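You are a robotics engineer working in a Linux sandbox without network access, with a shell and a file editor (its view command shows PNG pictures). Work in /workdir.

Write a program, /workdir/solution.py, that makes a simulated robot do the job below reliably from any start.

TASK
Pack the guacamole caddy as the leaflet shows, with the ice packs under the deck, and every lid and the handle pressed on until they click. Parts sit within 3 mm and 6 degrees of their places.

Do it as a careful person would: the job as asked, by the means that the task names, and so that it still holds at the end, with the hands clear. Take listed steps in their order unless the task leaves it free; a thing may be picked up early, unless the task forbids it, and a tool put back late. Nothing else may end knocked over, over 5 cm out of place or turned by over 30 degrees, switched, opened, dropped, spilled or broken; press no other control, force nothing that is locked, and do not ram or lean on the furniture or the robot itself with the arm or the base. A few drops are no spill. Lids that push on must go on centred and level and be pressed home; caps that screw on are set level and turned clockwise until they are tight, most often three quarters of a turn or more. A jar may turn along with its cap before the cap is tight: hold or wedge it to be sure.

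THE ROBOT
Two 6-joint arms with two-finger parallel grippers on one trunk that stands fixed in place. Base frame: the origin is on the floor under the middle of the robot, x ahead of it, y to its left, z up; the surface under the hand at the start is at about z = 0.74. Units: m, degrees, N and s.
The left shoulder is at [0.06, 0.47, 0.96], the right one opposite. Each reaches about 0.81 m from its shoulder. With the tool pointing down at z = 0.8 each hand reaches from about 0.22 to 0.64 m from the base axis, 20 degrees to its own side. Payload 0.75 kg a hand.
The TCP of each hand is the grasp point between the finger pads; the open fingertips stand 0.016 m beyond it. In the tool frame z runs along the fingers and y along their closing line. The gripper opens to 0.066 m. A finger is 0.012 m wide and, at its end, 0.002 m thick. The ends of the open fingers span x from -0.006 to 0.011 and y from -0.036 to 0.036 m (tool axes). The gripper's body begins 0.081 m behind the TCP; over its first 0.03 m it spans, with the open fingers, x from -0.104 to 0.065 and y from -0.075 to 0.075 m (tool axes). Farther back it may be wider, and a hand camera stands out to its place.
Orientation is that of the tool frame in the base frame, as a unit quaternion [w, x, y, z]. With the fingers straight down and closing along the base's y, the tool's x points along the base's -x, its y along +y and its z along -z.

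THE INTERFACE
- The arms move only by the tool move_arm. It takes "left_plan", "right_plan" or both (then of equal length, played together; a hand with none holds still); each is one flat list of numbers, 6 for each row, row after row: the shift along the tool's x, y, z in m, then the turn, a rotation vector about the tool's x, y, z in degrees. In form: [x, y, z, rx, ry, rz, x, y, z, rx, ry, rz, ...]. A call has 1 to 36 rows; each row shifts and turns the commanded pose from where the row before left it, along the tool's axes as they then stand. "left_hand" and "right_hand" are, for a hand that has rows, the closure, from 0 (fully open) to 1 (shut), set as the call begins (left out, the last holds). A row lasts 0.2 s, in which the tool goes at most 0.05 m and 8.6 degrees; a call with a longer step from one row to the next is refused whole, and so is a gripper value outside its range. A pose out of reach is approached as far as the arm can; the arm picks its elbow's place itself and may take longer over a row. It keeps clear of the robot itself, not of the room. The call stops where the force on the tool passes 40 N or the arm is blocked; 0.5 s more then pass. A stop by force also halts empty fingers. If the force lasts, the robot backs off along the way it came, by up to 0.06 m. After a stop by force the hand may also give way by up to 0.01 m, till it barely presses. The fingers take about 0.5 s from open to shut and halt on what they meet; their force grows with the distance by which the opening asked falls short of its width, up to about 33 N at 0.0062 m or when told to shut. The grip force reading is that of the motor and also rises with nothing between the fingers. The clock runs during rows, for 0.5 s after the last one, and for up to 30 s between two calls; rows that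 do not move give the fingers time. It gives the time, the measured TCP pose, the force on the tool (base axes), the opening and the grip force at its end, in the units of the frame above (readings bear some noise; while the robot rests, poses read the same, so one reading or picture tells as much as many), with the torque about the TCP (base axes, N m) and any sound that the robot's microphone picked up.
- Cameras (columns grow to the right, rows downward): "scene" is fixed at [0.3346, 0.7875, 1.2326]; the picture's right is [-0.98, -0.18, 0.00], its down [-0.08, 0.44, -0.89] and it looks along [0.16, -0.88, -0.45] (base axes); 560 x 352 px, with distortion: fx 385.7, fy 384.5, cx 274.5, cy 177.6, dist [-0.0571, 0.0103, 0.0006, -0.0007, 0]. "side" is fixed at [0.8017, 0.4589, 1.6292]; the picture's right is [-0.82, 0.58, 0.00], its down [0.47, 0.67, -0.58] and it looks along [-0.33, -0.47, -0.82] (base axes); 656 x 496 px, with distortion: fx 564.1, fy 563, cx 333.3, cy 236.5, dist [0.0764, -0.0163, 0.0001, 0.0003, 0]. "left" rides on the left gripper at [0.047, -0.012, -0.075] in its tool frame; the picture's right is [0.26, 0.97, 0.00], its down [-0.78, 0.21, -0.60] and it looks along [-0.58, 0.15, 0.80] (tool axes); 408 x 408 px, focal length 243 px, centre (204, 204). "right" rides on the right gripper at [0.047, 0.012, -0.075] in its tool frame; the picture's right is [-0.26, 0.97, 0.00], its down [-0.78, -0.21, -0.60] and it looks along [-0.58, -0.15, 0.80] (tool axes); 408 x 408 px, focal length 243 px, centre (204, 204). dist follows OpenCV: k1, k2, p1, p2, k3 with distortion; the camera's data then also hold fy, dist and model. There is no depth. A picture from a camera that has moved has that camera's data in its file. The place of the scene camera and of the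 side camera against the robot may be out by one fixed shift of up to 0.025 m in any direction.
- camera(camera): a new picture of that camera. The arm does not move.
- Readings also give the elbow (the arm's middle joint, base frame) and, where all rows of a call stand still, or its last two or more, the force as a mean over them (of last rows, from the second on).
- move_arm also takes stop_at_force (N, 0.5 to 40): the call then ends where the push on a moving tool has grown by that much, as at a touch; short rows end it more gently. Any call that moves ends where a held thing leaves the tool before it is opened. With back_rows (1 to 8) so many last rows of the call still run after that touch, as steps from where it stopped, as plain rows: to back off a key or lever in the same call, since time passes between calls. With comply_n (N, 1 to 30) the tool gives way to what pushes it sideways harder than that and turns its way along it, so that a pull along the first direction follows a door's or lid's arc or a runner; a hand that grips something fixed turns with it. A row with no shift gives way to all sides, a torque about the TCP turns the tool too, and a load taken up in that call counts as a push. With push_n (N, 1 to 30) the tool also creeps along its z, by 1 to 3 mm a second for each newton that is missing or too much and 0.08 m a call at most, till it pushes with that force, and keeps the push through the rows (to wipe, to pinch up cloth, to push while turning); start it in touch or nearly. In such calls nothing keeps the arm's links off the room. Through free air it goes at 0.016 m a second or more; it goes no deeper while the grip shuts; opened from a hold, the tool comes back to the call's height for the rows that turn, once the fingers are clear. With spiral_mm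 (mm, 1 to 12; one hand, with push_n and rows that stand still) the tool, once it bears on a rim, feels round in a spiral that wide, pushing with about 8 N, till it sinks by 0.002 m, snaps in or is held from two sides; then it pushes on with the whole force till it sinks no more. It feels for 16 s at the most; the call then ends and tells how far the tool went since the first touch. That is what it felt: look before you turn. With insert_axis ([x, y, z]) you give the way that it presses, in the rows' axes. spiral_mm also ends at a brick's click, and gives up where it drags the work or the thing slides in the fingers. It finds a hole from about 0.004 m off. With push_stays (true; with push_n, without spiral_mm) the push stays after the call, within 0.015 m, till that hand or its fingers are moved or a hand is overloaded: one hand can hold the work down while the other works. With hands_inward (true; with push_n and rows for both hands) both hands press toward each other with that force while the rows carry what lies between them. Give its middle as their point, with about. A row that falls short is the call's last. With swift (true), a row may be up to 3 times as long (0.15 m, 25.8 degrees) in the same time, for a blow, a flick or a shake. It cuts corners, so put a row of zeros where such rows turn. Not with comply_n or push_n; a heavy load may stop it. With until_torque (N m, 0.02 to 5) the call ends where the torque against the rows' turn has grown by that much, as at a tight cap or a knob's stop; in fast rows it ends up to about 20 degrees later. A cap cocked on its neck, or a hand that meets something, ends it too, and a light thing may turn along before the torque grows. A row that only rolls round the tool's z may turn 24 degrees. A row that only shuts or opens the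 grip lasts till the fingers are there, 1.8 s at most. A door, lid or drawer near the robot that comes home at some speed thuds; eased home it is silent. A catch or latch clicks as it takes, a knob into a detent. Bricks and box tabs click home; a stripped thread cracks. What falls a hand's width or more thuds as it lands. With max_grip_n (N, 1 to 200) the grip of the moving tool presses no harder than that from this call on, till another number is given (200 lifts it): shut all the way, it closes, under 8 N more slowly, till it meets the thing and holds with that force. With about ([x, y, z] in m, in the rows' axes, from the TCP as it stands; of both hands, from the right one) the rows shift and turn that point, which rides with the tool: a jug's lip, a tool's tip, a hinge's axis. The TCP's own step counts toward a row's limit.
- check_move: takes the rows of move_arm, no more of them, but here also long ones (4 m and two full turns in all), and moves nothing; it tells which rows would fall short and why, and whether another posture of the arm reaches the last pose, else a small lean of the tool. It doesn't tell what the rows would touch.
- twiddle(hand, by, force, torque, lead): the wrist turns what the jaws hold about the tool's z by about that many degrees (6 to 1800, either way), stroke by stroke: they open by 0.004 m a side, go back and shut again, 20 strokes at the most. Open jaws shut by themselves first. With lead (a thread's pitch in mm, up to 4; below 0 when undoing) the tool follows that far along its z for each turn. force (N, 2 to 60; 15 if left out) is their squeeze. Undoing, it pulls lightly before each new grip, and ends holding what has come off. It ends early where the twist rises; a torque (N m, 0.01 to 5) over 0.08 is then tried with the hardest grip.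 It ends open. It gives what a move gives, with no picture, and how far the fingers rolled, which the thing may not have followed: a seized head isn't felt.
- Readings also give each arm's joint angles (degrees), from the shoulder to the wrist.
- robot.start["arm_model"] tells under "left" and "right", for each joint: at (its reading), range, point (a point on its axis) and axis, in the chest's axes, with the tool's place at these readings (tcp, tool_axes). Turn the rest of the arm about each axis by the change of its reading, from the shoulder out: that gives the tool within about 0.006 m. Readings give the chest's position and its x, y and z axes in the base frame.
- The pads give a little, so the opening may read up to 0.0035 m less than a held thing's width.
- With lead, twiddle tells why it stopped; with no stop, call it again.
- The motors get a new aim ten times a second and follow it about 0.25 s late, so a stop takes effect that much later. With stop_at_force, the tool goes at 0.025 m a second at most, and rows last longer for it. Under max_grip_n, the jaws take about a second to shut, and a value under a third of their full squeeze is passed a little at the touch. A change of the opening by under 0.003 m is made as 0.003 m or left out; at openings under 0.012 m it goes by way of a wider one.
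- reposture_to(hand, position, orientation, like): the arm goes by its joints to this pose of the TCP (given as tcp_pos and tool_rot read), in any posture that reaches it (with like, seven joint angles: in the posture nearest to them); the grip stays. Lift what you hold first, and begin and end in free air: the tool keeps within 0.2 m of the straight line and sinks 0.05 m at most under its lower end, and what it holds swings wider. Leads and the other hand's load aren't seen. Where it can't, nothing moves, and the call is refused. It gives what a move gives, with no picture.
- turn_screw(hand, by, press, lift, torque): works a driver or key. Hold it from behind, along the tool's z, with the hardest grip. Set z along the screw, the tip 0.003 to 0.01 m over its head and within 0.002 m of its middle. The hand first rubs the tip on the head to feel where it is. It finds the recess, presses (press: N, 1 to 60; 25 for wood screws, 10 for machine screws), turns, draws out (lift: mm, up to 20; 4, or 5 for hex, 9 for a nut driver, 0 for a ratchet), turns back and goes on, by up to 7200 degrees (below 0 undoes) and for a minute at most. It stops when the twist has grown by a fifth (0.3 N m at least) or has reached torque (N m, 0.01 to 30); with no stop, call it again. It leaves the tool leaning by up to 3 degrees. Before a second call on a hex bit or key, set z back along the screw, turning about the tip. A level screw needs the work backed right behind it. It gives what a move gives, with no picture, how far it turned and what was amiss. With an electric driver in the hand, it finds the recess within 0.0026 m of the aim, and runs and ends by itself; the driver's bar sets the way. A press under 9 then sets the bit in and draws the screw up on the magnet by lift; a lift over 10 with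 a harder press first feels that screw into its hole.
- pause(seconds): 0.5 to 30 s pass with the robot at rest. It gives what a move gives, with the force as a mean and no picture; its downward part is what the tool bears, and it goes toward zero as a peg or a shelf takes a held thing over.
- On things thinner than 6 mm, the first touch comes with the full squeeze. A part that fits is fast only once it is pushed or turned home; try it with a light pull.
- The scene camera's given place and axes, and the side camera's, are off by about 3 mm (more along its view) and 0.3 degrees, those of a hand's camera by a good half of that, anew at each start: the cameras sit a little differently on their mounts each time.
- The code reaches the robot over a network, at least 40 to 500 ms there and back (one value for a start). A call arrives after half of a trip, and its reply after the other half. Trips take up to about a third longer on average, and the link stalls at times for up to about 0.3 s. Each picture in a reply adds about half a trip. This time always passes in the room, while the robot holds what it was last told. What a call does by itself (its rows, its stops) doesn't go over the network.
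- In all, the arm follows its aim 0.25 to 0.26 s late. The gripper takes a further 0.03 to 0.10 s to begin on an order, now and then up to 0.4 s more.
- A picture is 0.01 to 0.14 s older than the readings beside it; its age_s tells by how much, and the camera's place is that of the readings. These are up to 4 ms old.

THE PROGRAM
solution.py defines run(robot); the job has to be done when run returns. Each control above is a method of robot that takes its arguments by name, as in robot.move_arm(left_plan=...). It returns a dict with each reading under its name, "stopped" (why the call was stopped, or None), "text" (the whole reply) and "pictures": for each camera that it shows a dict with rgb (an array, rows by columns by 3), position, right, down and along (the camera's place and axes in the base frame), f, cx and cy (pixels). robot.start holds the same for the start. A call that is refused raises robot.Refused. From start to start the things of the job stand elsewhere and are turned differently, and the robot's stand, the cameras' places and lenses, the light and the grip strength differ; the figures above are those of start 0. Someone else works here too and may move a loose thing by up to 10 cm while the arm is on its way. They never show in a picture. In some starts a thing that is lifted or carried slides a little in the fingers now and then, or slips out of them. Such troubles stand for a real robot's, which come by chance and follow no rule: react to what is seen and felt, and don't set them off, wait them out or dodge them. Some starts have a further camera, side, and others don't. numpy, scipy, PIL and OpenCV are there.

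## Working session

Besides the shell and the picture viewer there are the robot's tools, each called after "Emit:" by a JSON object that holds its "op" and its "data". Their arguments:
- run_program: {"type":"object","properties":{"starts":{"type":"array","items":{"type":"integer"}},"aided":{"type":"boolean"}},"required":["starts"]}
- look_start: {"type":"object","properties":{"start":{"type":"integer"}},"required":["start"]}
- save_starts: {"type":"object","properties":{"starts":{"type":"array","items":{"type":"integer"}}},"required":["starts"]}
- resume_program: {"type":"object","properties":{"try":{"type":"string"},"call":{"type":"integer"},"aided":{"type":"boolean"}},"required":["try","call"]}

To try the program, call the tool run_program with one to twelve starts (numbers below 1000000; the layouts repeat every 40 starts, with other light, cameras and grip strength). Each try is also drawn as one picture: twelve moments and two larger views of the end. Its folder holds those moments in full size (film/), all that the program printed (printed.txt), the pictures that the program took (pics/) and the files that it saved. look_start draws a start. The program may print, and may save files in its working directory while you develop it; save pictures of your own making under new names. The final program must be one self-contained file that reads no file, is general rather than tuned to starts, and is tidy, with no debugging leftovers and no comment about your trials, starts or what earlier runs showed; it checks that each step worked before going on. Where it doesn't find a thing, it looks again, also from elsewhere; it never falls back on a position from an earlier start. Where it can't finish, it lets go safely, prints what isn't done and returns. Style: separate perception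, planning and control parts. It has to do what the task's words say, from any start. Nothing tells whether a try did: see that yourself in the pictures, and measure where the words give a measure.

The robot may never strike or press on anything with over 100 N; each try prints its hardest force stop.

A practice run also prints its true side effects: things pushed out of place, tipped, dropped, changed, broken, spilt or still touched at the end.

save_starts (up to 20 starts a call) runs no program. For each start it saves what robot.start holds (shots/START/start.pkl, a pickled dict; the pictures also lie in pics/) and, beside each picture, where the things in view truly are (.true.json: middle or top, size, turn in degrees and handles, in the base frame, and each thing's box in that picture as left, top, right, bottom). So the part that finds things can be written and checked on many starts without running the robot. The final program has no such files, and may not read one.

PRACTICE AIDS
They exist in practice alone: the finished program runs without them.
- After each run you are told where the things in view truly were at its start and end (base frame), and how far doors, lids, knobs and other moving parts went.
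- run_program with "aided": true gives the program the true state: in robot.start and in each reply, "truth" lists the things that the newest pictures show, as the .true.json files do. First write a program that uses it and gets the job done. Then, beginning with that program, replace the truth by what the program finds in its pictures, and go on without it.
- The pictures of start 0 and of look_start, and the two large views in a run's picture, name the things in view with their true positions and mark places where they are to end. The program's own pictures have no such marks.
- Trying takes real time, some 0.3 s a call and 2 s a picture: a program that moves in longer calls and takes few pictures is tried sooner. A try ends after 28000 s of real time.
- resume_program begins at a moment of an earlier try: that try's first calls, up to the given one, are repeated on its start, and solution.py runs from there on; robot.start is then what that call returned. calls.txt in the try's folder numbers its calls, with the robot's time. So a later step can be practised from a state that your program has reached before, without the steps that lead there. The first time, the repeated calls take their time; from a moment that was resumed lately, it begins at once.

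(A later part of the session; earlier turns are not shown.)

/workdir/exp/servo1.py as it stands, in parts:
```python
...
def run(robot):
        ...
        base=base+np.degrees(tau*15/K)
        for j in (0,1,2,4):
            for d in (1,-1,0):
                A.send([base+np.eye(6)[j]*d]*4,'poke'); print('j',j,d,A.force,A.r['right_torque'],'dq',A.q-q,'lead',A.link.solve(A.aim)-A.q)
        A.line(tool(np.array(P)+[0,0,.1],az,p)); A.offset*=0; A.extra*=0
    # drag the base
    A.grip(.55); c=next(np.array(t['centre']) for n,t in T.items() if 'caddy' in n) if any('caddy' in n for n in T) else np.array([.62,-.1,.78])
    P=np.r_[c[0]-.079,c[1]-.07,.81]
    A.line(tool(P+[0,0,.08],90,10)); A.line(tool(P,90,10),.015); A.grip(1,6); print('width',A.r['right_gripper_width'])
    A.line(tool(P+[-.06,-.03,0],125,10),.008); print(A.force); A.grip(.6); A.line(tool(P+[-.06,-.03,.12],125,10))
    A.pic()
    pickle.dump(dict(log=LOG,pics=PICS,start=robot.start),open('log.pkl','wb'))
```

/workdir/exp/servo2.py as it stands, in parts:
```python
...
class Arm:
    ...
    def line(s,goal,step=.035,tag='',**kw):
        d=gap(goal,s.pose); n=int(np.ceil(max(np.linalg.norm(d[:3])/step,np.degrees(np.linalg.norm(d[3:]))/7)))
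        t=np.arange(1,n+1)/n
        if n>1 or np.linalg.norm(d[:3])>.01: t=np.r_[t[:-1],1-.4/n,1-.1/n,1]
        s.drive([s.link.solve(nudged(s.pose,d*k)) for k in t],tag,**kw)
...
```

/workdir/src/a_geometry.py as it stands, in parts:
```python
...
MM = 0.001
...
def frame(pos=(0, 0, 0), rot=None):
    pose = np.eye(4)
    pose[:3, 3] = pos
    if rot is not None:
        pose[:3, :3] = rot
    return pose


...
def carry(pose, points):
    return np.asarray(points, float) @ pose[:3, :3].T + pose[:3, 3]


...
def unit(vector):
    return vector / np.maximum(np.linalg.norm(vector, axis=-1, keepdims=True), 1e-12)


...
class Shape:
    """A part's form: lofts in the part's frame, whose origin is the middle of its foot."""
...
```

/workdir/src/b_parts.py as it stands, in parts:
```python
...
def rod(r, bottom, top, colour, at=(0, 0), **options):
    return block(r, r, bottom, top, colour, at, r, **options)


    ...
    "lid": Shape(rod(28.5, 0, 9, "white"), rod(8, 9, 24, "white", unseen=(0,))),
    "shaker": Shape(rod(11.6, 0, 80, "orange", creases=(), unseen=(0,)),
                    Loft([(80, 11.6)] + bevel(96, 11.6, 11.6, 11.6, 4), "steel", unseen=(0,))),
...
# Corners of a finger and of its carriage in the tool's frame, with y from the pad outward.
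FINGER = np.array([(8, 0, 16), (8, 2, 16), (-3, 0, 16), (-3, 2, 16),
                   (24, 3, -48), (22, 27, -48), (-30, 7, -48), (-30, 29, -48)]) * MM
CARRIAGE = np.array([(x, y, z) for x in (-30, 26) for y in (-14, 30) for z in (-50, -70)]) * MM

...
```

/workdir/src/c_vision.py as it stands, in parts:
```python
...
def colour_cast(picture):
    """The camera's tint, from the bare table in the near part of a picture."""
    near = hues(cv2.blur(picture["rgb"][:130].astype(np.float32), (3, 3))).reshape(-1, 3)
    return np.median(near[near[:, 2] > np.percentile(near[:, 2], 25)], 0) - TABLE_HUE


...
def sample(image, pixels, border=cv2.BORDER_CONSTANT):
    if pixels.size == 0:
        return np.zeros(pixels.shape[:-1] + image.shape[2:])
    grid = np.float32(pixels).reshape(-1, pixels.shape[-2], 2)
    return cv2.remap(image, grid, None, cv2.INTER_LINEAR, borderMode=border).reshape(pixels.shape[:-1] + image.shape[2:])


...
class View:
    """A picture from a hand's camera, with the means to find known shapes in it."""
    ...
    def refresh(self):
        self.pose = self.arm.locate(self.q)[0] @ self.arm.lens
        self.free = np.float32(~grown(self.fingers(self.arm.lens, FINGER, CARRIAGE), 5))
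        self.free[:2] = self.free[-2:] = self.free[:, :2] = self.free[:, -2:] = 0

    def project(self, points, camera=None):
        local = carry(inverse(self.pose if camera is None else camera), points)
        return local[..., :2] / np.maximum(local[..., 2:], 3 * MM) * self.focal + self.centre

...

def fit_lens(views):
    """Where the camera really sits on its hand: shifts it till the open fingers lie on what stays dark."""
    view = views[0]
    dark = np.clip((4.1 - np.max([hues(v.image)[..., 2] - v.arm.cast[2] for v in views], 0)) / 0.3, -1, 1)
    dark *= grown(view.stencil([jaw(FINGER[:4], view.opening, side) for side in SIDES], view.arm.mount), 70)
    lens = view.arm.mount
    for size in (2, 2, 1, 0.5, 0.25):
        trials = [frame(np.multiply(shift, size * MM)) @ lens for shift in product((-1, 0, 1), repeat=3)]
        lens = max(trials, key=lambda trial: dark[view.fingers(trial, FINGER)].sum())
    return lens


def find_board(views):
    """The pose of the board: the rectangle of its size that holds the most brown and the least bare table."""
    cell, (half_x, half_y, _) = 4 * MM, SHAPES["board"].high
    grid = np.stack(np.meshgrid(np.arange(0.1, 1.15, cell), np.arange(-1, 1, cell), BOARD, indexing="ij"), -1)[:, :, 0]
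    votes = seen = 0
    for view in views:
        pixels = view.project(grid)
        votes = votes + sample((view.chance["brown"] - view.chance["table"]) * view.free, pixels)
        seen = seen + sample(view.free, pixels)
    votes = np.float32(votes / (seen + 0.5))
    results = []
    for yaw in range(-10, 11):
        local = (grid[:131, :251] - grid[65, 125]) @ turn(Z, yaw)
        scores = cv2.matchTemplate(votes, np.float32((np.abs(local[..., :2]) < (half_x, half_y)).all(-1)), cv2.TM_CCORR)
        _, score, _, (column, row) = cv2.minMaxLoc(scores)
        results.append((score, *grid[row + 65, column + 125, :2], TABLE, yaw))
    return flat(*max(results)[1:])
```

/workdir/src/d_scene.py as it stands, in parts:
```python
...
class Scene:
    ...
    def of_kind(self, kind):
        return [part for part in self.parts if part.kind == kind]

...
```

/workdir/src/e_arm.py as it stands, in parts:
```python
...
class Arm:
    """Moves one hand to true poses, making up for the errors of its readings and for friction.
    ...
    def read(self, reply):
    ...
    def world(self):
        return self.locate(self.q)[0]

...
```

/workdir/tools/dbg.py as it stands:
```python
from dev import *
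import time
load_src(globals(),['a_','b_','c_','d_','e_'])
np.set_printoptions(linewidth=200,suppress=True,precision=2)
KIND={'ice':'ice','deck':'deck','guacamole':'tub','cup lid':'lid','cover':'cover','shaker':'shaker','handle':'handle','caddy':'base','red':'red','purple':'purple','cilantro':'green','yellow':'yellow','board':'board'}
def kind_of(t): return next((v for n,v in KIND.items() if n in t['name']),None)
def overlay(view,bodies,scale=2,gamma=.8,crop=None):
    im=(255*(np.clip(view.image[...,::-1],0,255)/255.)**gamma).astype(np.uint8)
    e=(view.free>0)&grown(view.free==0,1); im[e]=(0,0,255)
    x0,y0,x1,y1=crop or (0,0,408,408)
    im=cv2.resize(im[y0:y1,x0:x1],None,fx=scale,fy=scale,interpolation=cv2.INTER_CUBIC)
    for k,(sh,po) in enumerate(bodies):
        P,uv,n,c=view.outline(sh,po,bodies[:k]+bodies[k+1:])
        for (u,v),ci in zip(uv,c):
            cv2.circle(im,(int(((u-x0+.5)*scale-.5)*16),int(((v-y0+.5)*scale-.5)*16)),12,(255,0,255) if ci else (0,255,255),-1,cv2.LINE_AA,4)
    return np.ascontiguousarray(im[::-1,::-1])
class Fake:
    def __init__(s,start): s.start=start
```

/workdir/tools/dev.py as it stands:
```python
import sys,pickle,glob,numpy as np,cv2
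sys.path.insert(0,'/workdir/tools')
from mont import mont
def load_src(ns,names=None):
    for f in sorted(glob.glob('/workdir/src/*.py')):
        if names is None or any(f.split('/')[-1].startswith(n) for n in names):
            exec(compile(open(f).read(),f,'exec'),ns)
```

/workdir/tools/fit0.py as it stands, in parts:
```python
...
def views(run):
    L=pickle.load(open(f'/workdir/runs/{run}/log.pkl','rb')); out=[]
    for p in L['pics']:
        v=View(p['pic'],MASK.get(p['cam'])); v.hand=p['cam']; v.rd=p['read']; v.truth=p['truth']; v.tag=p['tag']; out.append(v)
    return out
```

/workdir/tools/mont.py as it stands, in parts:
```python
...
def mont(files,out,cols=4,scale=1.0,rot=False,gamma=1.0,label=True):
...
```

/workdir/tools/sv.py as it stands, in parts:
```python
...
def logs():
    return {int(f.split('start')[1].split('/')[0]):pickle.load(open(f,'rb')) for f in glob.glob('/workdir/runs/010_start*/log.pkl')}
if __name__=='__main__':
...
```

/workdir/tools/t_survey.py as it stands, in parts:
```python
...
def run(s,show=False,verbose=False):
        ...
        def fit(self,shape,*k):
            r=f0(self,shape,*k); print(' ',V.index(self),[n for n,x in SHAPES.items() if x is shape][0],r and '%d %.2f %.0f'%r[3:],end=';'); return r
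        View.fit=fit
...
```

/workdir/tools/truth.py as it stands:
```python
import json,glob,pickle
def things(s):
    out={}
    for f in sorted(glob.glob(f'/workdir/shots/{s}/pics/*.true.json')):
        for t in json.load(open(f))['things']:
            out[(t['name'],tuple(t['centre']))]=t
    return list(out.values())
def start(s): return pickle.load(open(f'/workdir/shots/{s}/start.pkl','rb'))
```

View /workdir/view/a.png

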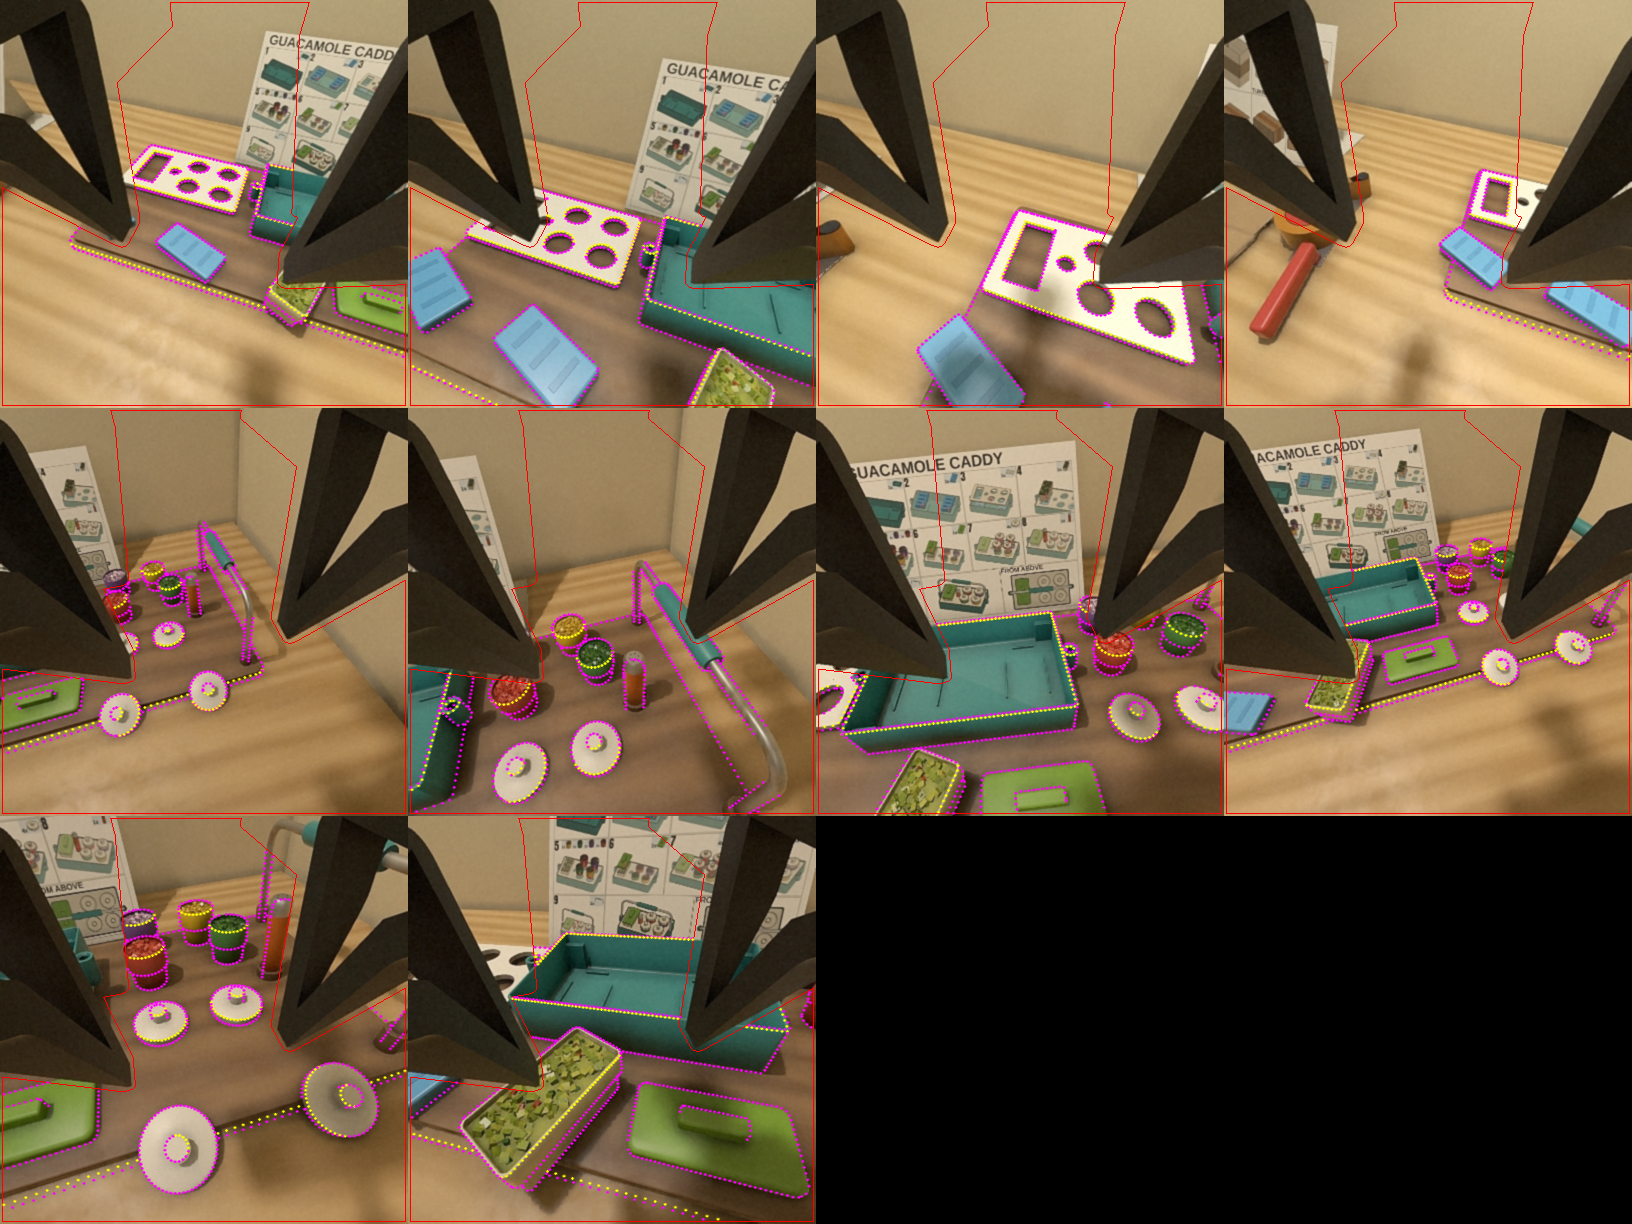

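```bash
cd /workdir/tools && python3 t_survey.py
```

```text
0: 4s off[6. 2.] 0.1 med [1.03 0.55 0.07] board[-8. -2.] 1 lens [-0.8  0.3  1.8] [2.  2.7 3.8] MISSING [] purple[ 2.3 -0.1 -0. ]t0/0 shaker[-10.4   2.3  -0. ]t0/0
2: 4s off[ 5. -4.] -0.3 med [1.03 0.55 0.11] board[-8.  8.] 0 lens [0.  2.7 4. ] [3.8 1.7 0.8] MISSING [] ice[-1.   2.2  1.1]t11/10 cover[-0.2 -0.6  3.9]t8/9 red[ 2.1 -0.3 -0.1]t0/0 purple[ 2.9 -0.1 -0. ]t0/0 shaker[-12.3   0.7  -0. ]t0/0 handle[ 3.2 -2.2 -0.1]t0/0
3: 4s off[-1. -3.] -0.7 med [1.6  1.56 0.06] board[-7.  1.] -1 lens [-2.3  1.3  4.3] [-4.  -2.   1.8] MISSING [] deck[0.4 1.4 2.3]t1/0 ice[0.3 2.6 0.2]t0/0 ice[0.7 1.5 2.5]t8/8 cover[-0.1 -3.  -0.1]t0/0 red[ 3.8 -1.3  0. ]t0/0 purple[7.3 1.6 0. ]t0/0 green[-1.   2.5 -0. ]t0/0 yellow[-4.9  5.5 -0.1]t0/0 lid[-3.1 -0.   0. ]t0/0 lid[-3.6 -2.7  0.1]t0/0 lid[ 1.8 -3.7  0. ]t0/0 lid[-7.9 -2.6  0. ]t0/0 shaker[ 3.7 -0.9  0. ]t0/0
5: 3s off[ 0. -1.] 0.2 med [0.42 0.48 0.13] board[-6. -1.] 0 lens [ 1.  -0.8  5.5] [-2.3 -0.5  4.8] MISSING [] ice[-1.1  3.2  1.4]t17/11
7: 3s off[ 6. -3.] -0.2 med [1.   0.98 0.07] board[-4. 11.] -1 lens [1.3 1.7 1.5] [1.3 0.8 1.3] MISSING [] ice[-1.1  3.3  0.1]t0/0 tub[-0.1  1.8 -2.3]t3/0 purple[ 2.7 -0.3 -0. ]t0/0 lid[ 1.1 -2.2 -0.2]t23/26 shaker[-9.3  0.1 -0. ]t0/0
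9: 4s off[ 1. -0.] -0.1 med [0.72 0.94 0.09] board[-3.  1.] 0 lens [-0.5  0.5  1.8] [ 1.  -1.3  3.8] MISSING [] tub[-1.6  2.2 -0.2]t0/0 purple[ 2.1 -0.2  0. ]t0/0 shaker[-9.1  0.5 -0. ]t0/0 handle[ 4.9 -2.6 -0.2]t0/0
11: 5s off[ 9. 11.] 1.5 med [1.33 1.57 0.03] board[-22.   2.] 4 lens [-0.5  2.3  3. ] [-0.8  0.   1.8] MISSING ['deck', 'handle'] base[-2.1 -1.5 -0.2]t0/0 ice[ 3.8 -2.1 -2.1]t9/10 cover[ 1.7 -2.9 -0. ]t0/0 purple[ 4.8 11.5 -3.5]t1/0 green[ 2.   0.2 -0.1]t0/0 lid[-0.5 -5.5  0. ]t0/0 shaker[-10.2   7.2   0. ]t0/0
14: 4s off[6. 0.] 0.1 med [0.78 0.65 0.07] board[-3.  4.] 0 lens [ 1.5  1.5 -0.3] [-2.   1.3  3. ] MISSING [] ice[-1.4  0.7  5.5]t12/8 purple[ 2.7 -0.3 -0.1]t0/0 shaker[-7.8  1.7 -0.1]t0/0
18: 3s off[7. 3.] 0.4 med [0.4  0.42 0.04] board[-8.  5.] 1 lens [-1.5  0.   5.3] [-2. -1.  5.] MISSING [] handle[-5.5 -2.5  0. ]t0/0
21: 4s off[7. 6.] 0.8 med [0.45 0.58 0.05] board[-7. -6.] 1 lens [-2.3 -0.5  4.8] [-0.8 -0.5  1.8] MISSING [] ice[-0.5  1.   3.9]t6/0 shaker[-8.9  0.6 -0. ]t0/0 handle[ 5.9 -2.4 -0. ]t0/0
28: 4s off[0. 3.] 0.2 med [1.08 0.33 0.06] board[-6. -3.] 1 lens [-0.5  1.7  2.8] [ 2.5 -0.3  3.8] MISSING ['tub'] red[ 2.1  0.  -0. ]t0/0 purple[2.2 0.3 0.1]t0/0 shaker[-10.1   2.   -0. ]t0/0
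33: 4s off[3. 4.] 0.2 med [0.45 0.9  0.13] board[-4. -2.] 0 lens [-3.8  1.3  1.8] [-0.3  0.8  0.3] MISSING [] deck[-0.3  0.9  2.2]t1/0 ice[-1.6  2.5  4.7]t16/13 ice[-0.2  2.1  0.3]t0/0 purple[ 2.8 -0.6 -0. ]t0/0 shaker[-9.6  3.1 -0. ]t0/0 handle[4.9 0.2 0.1]t0/0
```

```bash
cd /workdir/tools && cat > t_zoom.py <<'E'
from t_survey import *
sc,V=run(9)
for v in V: v.refresh()
sh=sc.of_kind('shaker')[0]; ims=[]
po=sh.world().copy(); po[0,3]+=.009
for i in(4,5,8):
    v=V[i]; c=v.project(carry(po,Z*.048)).astype(int); r=50
    ims.append(overlay(v,[(sh.shape,po)],4,crop=(max(c[0]-r,0),c[1]-r,c[0]+r,c[1]+r)))
h=sc.of_kind('handle')[0]; po=h.world().copy(); po[0,3]-=.005; po[1,3]+=.0025
ims.append(overlay(V[5],[(h.shape,po)],2,crop=(0,60,200,260)))
for a in sc.arms:
    vs=[v for v in V if v.arm is a]; v=vs[0]; im=np.max([x.image for x in vs],0)[...,::-1]; im=(255*(np.clip(im,0,255)/255)**.5).astype(np.uint8)
    for s in SIDES:
        c=v.project(jaw(FINGER[:1],v.opening,s),a.lens)[0].astype(int); r=66
        x0,y0=max(c[0]-r,0),c[1]-r+25; cr=cv2.resize(im[y0:y0+2*r,x0:x0+2*r],None,fx=3,fy=3,interpolation=cv2.INTER_CUBIC)
        uv=(v.project(jaw(FINGER,v.opening,s),a.lens)-[x0,y0]+.5)*3-.5
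        for i,j in[(0,1),(0,2),(1,3),(2,3),(0,4),(1,5),(2,6),(3,7)]: cv2.line(cr,tuple(uv[i].astype(int)),tuple(uv[j].astype(int)),(0,0,255),1)
        ims.append(np.ascontiguousarray(cr[::-1,::-1]))
mont(ims,'/workdir/view/a.png',4)
E
python3 t_zoom.py
```

```text
9: 5s off[ 1. -0.] -0.1 med [0.72 0.94 0.09] board[-3.  1.] 0 lens [-0.5  0.5  1.8] [ 1.  -1.3  3.8] MISSING [] tub[-1.6  2.2 -0.2]t0/0 purple[ 2.1 -0.2  0. ]t0/0 shaker[-9.1  0.5 -0. ]t0/0 handle[ 4.9 -2.6 -0.2]t0/0
```

View /workdir/view/a.png

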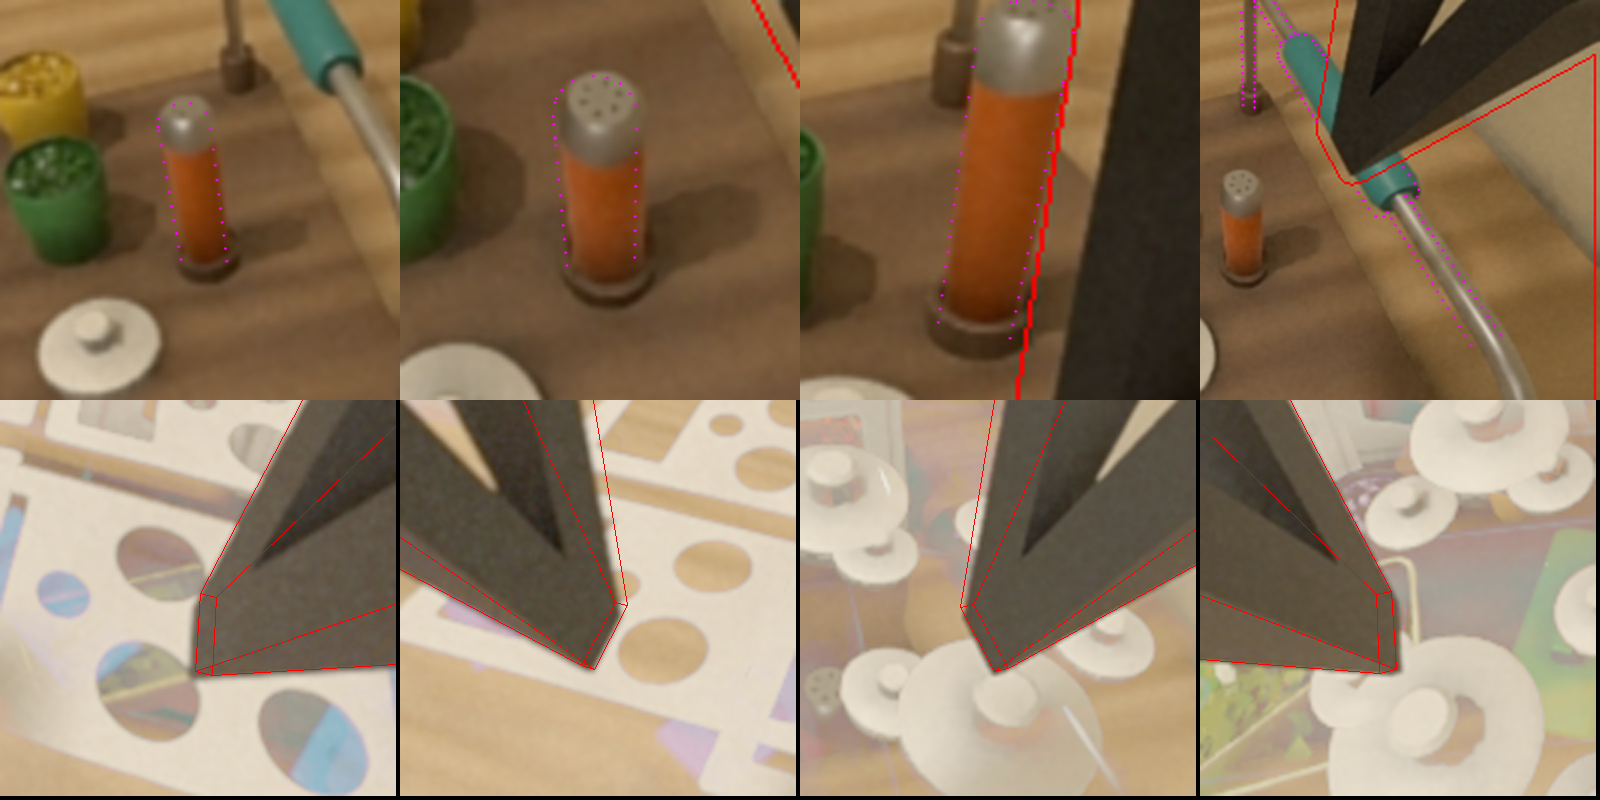

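```bash
cd /workdir && python3 - <<'E'
p='/workdir/src/c_vision.py'; s=open(p).read()
a=s.index('def fit_lens'); b=s.index('def find_board')
s=s[:a]+'''def fit_lens(views):
    """Where the camera really sits on its hand: shifts it till the open fingertips lie on what stays dark."""
    view, lens = views[0], views[0].arm.mount
    bright = np.sqrt(np.minimum(np.max([v.image.mean(-1) for v in views], 0), 110 * np.exp(view.arm.cast[2])))
    points, normals = [], []
    for side in SIDES:
        corners = jaw(FINGER, view.opening, side)
        pixels = view.project(corners, lens)
        hull = cv2.convexHull(np.float32(pixels), returnPoints=False)[:, 0]
        for a, b in zip(hull, np.roll(hull, -1)):
            tip, other = min(a, b), max(a, b)
            if tip < 4:
                shares = np.linspace(0.1, 0.9, 6) if other < 4 else np.linspace(0.02, 0.4, 14)
                points.extend(corners[tip] + (corners[other] - corners[tip]) * shares[:, None])
                normals.extend([unit(pixels[b] - pixels[a])[::-1] * [1, -1]] * len(shares))

    def contrast(trial, width):
        across = view.project(points, trial)[:, None] + np.array(normals)[:, None] * np.linspace(-1, 1, 8)[:, None] * width
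        return sample(bright, across).sum(0) @ np.repeat([-1, 1], 4)

    for size, width in ((2, 10), (2, 8), (1, 5), (1, 4), (0.5, 3), (0.25, 3), (0.25, 3)):
        trials = [frame(np.multiply(shift, size * MM)) @ lens for shift in product((-1, 0, 1), repeat=3)]
        lens = max(trials, key=lambda trial: contrast(trial, width))
    return lens


'''+s[b:]
open(p,'w').write(s)
E
cd tools && cat > t_lens.py <<'E'
from dbg import *
import dbg
from scipy.optimize import minimize
cams=[]
for f in sorted(glob.glob('/workdir/runs/010_start*/log.pkl')):
    L=pickle.load(open(f,'rb'))
    for side in('left','right'):
        a=Arm(Fake(L['start']),side); ps=[p for p in L['pics'] if p['side']==side]; a.cast=colour_cast(ps[0]['pic']); a.width=ps[0]['width']
        v=View(a,ps[0]['pic']); v.chance=None; v.image=np.max([cv2.GaussianBlur(p['pic']['rgb'].astype(np.float32),(0,0),.7).mean(-1,keepdims=True) for p in ps],0); cams.append(v)
S=np.array([(fit_lens([v])-v.arm.mount)[:3,3] for v in cams])*1000
print(S[::2].mean(0),S[1::2].mean(0),S.std(0), [round(v.opening*1000,1) for v in cams[:8]])
# joint fit of model
def model(g): return np.array([(g[0],0,16),(g[0],2,16),(g[1],g[5],16),(g[1],2,16),(g[2],3,-48),(g[3],27,-48),(-30,g[4],-48),(-30,29,-48)])*MM
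B=[np.sqrt(np.minimum(v.image[...,0],110*np.exp(v.arm.cast[2]))) for v in cams]
def score(g,k,sh):
    v=cams[k]; lens=frame(sh*MM)@v.arm.mount; t=0
    for side in SIDES:
        c=jaw(model(g),v.opening,side); px=v.project(c,lens); h=cv2.convexHull(np.float32(px),returnPoints=False)[:,0]
        for a,b in zip(h,np.roll(h,-1)):
            tip,o=min(a,b),max(a,b)
            if tip<4:
                f=np.linspace(.1,.9,6) if o<4 else np.linspace(.02,.4,14); P=v.project(c[tip]+(c[o]-c[tip])*f[:,None],lens); n=unit(px[b]-px[a])[::-1]*[1,-1]
                t+=(sample(B[k],P[:,None]+n*np.linspace(-3,3,8)[:,None]).sum(0)@np.repeat([-1,1],4))*(np.linalg.norm(px[b]-px[a])>9)
    return t
g=np.array([8,-3,24,22,7,0.]); 
for it in range(3):
    S-=S.mean(0)*.7
    g=minimize(lambda g:-sum(score(g,k,S[k]) for k in range(24)),g,method='Powell',options=dict(xtol=.05,ftol=1e-3,maxiter=3),bounds=[(x-3,x+3) for x in g]).x
    S=np.array([minimize(lambda s:-score(g,k,s),S[k],method='Nelder-Mead',options=dict(xatol=.05,fatol=.5,initial_simplex=S[k]+np.r_[np.zeros((1,3)),np.eye(3)*.7])).x for k in range(24)])
    print(g,S.mean(0),S.std(0),sum(score(g,k,S[k]) for k in range(24)))
E
python3 t_lens.py
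```

```text
[-1.08  0.71  3.52] [-0.35  0.33  2.48] [1.99 1.23 1.83] [65.9, 65.9, 65.9, 65.9, 66.0, 66.0, 65.9, 65.9]
[ 7.66 -1.19 26.13 21.82  8.47 -0.23] [-0.27  0.58  1.11] [2.07 1.21 2.08] 26463.214242121314
[ 7.58 -1.43 25.4  21.82  9.25 -0.1 ] [-0.13  0.58  0.57] [2.07 1.2  2.09] 26281.79364847389
[ 7.57 -1.45 26.98 21.83  9.14  0.  ] [-0.08  0.59  0.41] [2.07 1.2  2.11] 26285.769248529174
```

```bash
cd /workdir/tools && python3 - <<'E'
s=open('t_lens.py').read()
s=s.replace("(g[0],0,16),(g[0],2,16),(g[1],g[5],16),(g[1],2,16),(g[2],3,-48),(g[3],27,-48)","(g[0],g[6],16),(g[0],g[7],16),(g[1],g[5],16),(g[1],g[7],16),(g[2],3,-48),(g[3],27,-48)")
s=s.replace("g=np.array([8,-3,24,22,7,0.]);","g=np.array([8,-2,25,22,8,.7,.7,2.7]);").replace("S-=S.mean(0)*.7","S-=S.mean(0)")
open('t_lens.py','w').write(s)
E
python3 t_lens.py
```

```text
[-1.08  0.71  3.52] [-0.35  0.33  2.48] [1.99 1.23 1.83] [65.9, 65.9, 65.9, 65.9, 66.0, 66.0, 65.9, 65.9]
[ 7.18 -1.58 25.07 21.28  8.92  0.34 -0.41  3.87] [-0.    0.59  0.04] [2.11 1.2  2.09] 29169.137552856617
[ 7.25 -2.24 24.38 21.24  9.4   0.36 -0.39  3.88] [-0.08  0.58  0.32] [2.1  1.2  2.08] 29649.328247204976
[ 7.26 -2.46 25.12 21.23  9.47  0.43 -0.38  3.88] [-0.09  0.58  0.33] [2.1  1.21 2.08] 29692.75887777611
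```

```bash
cd /workdir && python3 - <<'E'
p='/workdir/src/b_parts.py'; s=open(p).read()
a=s.index('FINGER = '); b=s.index('CARRIAGE = ')
s=s[:a]+'''FINGER = np.array([(7.6, 0.7, 16), (7.6, 2.8, 16), (-2, 0.7, 16), (-2, 2.8, 16),
                   (25, 3, -48), (21.5, 27, -48), (-30, 9, -48), (-30, 29, -48)]) * MM
'''+s[b:]
s=s.replace('''    "shaker": Shape(rod(11.6, 0, 80, "orange", creases=(), unseen=(0,)),''','''    "shaker": Shape(rod(11.6, 0, 80, "orange", unseen=(0,)),''')
open(p,'w').write(s)
E
cd tools && sed -i '/^# joint fit/,$d' t_lens.py && python3 t_lens.py && python3 t_survey.py 3 && python3 t_survey.py 11 && python3 t_survey.py 9 0 2
```

```text
[ 0.04  0.46 -0.4 ] [ 0.79  0.77 -1.42] [2.05 1.24 1.87] [65.9, 65.9, 65.9, 65.9, 66.0, 66.0, 65.9, 65.9]
  1 base 267 0.83 0;  1 deck 235 0.83 4;  2 base 89 0.77 3;  2 deck 393 0.80 1;  3 deck 166 0.84 1;  6 base 267 0.68 3;  7 base 111 0.83 7;  9 base 206 0.65 22;  0 base 139 0.85 0;  0 deck 209 0.84 0;  0 ice 39 0.95 0;  0 tub 98 0.83 0;  0 cover 44 0.89 0;  1 base 267 0.83 0;  1 deck 236 0.82 0;  1 ice 61 0.91 6;  1 tub 101 0.73 8;  1 cover None;  2 base 90 0.77 0;  2 deck 396 0.83 0;  2 ice 35 0.90 6;  2 ice 59 0.94 0;  3 deck 175 0.81 0;  3 ice None;  3 ice 47 0.95 0;  3 tub 25 0.62 1;  4 green 36 0.85 0;  4 yellow 24 0.90 0;  4 lid 53 0.85 0;  4 lid 46 0.82 0;  4 shaker 30 0.88 1;  4 handle 90 0.81 1;  5 base 24 0.45 1;  5 green 39 0.79 3;  5 yellow 40 0.84 1;  5 lid 16 0.89 4;  5 lid 65 0.86 1;  5 shaker 38 0.83 0;  5 handle 149 0.68 13;  5 lid 60 0.82 0;  6 base 272 0.68 5;  6 tub 42 0.52 0;  6 cover 46 0.29 0;  6 green 32 0.56 1;  6 lid 28 0.37 0;  6 lid 59 0.47 0;  6 lid 64 0.32 0;  6 shaker 35 0.76 1;  6 red 53 0.87 0;  6 purple 48 0.88 0;  6 lid 58 0.76 0;  6 lid 63 0.83 0;  6 lid 46 0.79 0;  7 base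 109 0.85 1;  7 cover 59 0.57 3;  7 red 41 0.80 4;  7 purple 32 0.76 1;  7 green 41 0.48 0;  7 yellow 29 0.58 1;  7 lid 42 0.59 2;  7 lid 45 0.70 1;  7 lid 51 0.69 3;  7 shaker 13 0.74 0;  7 handle 20 0.83 0;  7 green 40 0.79 0;  8 red None;  8 green 66 0.51 2;  8 yellow 30 0.69 0;  8 lid 96 0.51 3;  8 lid 78 0.46 2;  8 lid 19 0.31 0;  8 lid 58 0.31 0;  8 shaker 53 0.75 0;  8 handle 43 0.78 6;  8 green 66 0.87 0;  8 lid 96 0.80 1;  8 lid 79 0.81 1;  8 lid 63 0.72 0;  9 base 203 0.77 13;  9 tub 13 0.32 0;  9 cover 118 0.55 7;  9 lid 70 0.49 4;  9 lid 56 0.53 1;  9 cover 115 0.84 1;  9 lid 71 0.80 1;3: 4s off[-2. -1.] -0.7 med [2.05 1.83 0.1 ] board[-5. -1.] -1 lens [-0.8  0.8 -1. ] [-2.8 -1.5 -4. ] MISSING [] base[ 2.3 -0.2 -0.6]t0/0 ice[-0.5  0.6  2.2]t8/8 cover[-1.7 -3.5  0.1]t0/0 red[ 2.4 -2.6  0. ]t0/0 purple[ 6.1 -0.   0. ]t0/0 green[ 3.2  2.1 -0. ]t0/0 yellow[-5.9  5.1  0. ]t0/0 lid[-1.  -3.2  0.1]t0/0 lid[ 3.5 -3.5  0.1]t0/0 lid[-5.5 -1.   0.1]t0/0 shaker[-3.4  2.3 -0.2]t0/0 handle[-1.8  2.1 -0.1]t0/0
  1 deck 307 0.65 2;  6 base 305 0.84 7;  7 base 189 0.70 3;  8 base 78 0.44 1;  9 base 245 0.75 4;  0 deck 223 0.65 1;  0 ice 49 0.95 0;  1 deck 307 0.66 0;  1 ice 51 0.95 1;  1 ice 38 0.95 0;  1 tub 67 0.85 1;  2 deck 109 0.58 1;  2 ice 13 0.74 3;  2 ice 56 0.95 1;  2 lid 59 0.46 0;  2 lid 59 0.46 0;  2 lid 59 0.46 0;  2 lid 59 0.46 0;  3 ice 48 0.90 3;  3 lid 29 0.59 0;  3 lid 24 0.61 0;  4 cover 30 0.81 1;  4 red 20 0.89 0;  4 green 40 0.81 0;  4 yellow 26 0.92 0;  4 lid 35 0.75 0;  4 lid 48 0.76 0;  4 shaker 29 0.83 2;  5 base 38 0.70 3;  5 cover None;  5 red 24 0.62 1;  5 green 57 0.45 1;  5 yellow 45 0.42 0;  5 lid 62 0.16 0;  5 lid 68 0.27 0;  5 shaker 38 0.31 0;  5 purple 28 0.83 0;  5 green 57 0.83 0;  5 yellow 43 0.87 0;  5 lid 65 0.82 0;  5 lid 68 0.87 0;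  6 base 306 0.83 0;  6 tub 87 0.78 11;  6 cover 49 0.46 1;  6 red 22 0.40 0;  6 purple 20 0.87 1;  6 green 43 0.54 2;  6 lid 48 0.47 1;  6 shaker None;  6 green 41 0.87 0;  6 lid 48 0.71 0;  7 base 191 0.69 1;  7 ice 29 0.32 3;  7 tub 58 0.58 1;  7 cover 61 0.89 1;  7 red 37 0.82 4;  7 purple 31 0.46 0;  7 green 21 0.51 1;  7 yellow 27 0.50 0;  7 lid 12 0.34 0;  8 base 72 0.69 4;  8 cover 51 0.38 0;  8 red 59 0.49 1;  8 purple 29 0.87 0;  8 green 55 0.79 2;  8 yellow 37 0.77 2;  8 lid 62 0.78 0;  8 shaker 17 0.88 6;  8 red 60 0.85 0;  9 base 235 0.76 0;  9 deck 178 0.40 3;  9 ice None;  9 tub 174 0.75 18;  9 cover 66 0.40 1;  9 cover 49 0.82 0;11: 5s off[ 6. 10.] 1.4 med [1.08 1.49 0.03] board[-15.   4.] 3 lens [ 0.3  1.5 -0.5] [-1.   0.8  1.3] MISSING ['handle'] deck[ 57.8 -54.2  -7. ]t1/0 ice[ 3.3 -1.9 -0.9]t9/10 cover[ 1.1 -2.1  0. ]t0/0 lid[ 40.6 598.9  -0. ]t0/0 lid[144.1 600.5  -0. ]t0/0 lid[-0.8 -2.7  0. ]t0/0 shaker[-0.1  2.2  0.1]t0/0
9: 6s off[ 1. -1.] -0.1 med [0.89 0.85 0.09] board[-7.  1.] 0 lens [-0.3 -0.3 -0.5] [ 1.8 -0.5  0.3] MISSING [] deck[-0.9  1.4  2.5]t0/0 ice[ 1.2  2.8 -0. ]t0/0 tub[-1.1  2.  -0.2]t0/0 handle[ 1.9 -2.2 -0.1]t0/0
0: 5s off[6. 1.] 0.2 med [0.36 0.48 0.08] board[-7. -1.] 1 lens [-0.5 -0.3 -0.3] [ 3.   3.5 -0.8] MISSING []
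2: 5s off[ 4. -2.] -0.1 med [0.6  0.45 0.09] board[-6.  6.] 0 lens [ 1.5  2.5 -2. ] [ 4.3  2.3 -2. ] MISSING [] ice[-0.7  2.1  0.9]t11/10 cover[-0.9 -0.1  3.4]t8/9
```

```bash
cd /workdir/tools && cat > t_one.py <<'E'
from t_survey import *
import dbg
s=int(sys.argv[1]); want=sys.argv[2]; ims=[]
f0=View.fit
def fit(self,shape,expected,cov,start,bl):
    r=f0(self,shape,expected,cov,start,bl)
    if shape is SHAPES[want] and r and len(ims)<6:
        for p in(start,r.pose):
            im=overlay(self,[(shape,p)],1); cv2.putText(im,'%d %.2f %.0f'%r[3:],(3,14),0,.5,(0,255,255),1); ims.append(im)
    return r
View.fit=fit
sk=int(sys.argv[3]) if len(sys.argv)>3 else 0
class LL(list):
    n=0
    def append(s,x):
        s.n+=1
        if s.n>2*sk: list.append(s,x)
ims=LL()
run(s); mont([cv2.resize(i,None,fx=1.3,fy=1.3,interpolation=cv2.INTER_CUBIC) for i in ims[0::2]+ims[1::2]],'/workdir/view/a.png',3)
E
python3 t_one.py 3 base 2 >/dev/null
```

```text
(no output)
```

View /workdir/view/a.png

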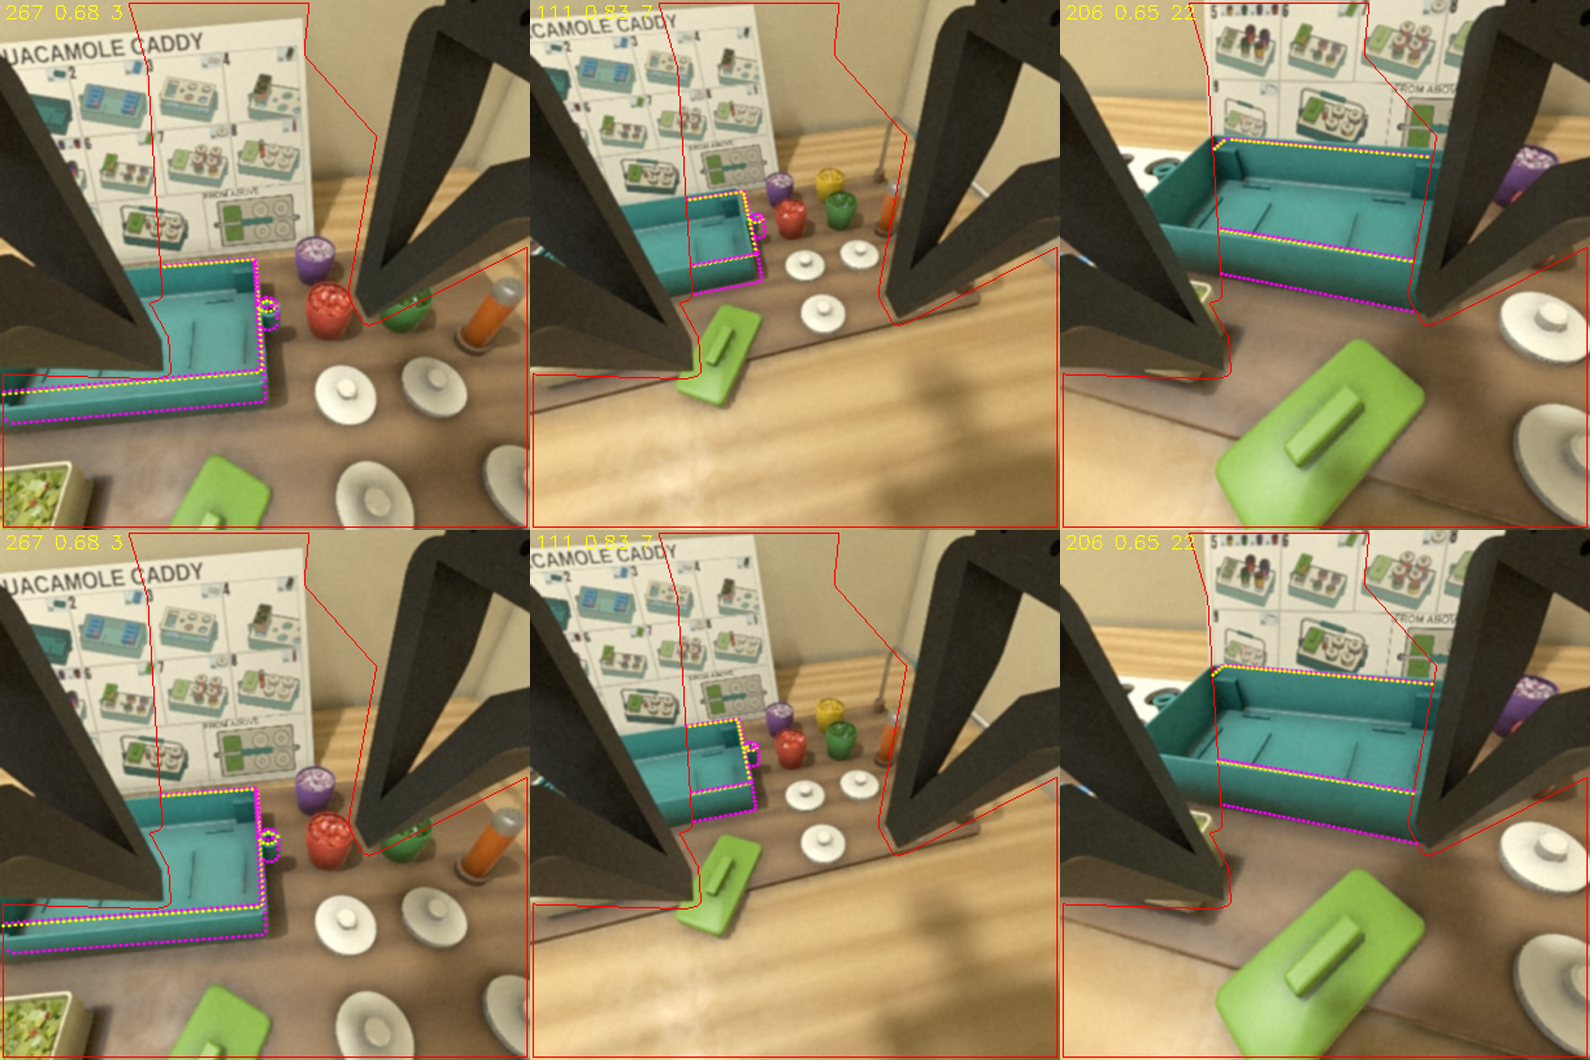

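```bash
cd /workdir/tools && cat > t_mask.py <<'E'
from dbg import *
L=pickle.load(open('/workdir/runs/007_start0/log.pkl','rb'))
import truth as T
st=T.start(0); a=Arm(Fake(st),'right'); a.cast=np.zeros(3); ims=[]
ps=[p for p in L['pics'] if p['cam']=='right']
print([round(p['read']['right_gripper_width']*1000) for p in ps])
a.lens=frame(np.array([3,3.5,-.8])*MM)@a.mount
seen=set()
for p in ps:
    a.width=p['read']['right_gripper_width']; k=round(a.width*250)
    if k in seen: continue
    seen.add(k); v=View(a,p['pic']); im=overlay(v,[],1,.45); cv2.putText(im,'%.0f'%(a.width*1000),(3,400),0,.6,(0,255,255),1); ims.append(im)
mont(ims[:8],'/workdir/view/a.png',4)
E
python3 t_mask.py
```

```text
[66, 66, 66, 53, 40, 26, 13, 0]
```

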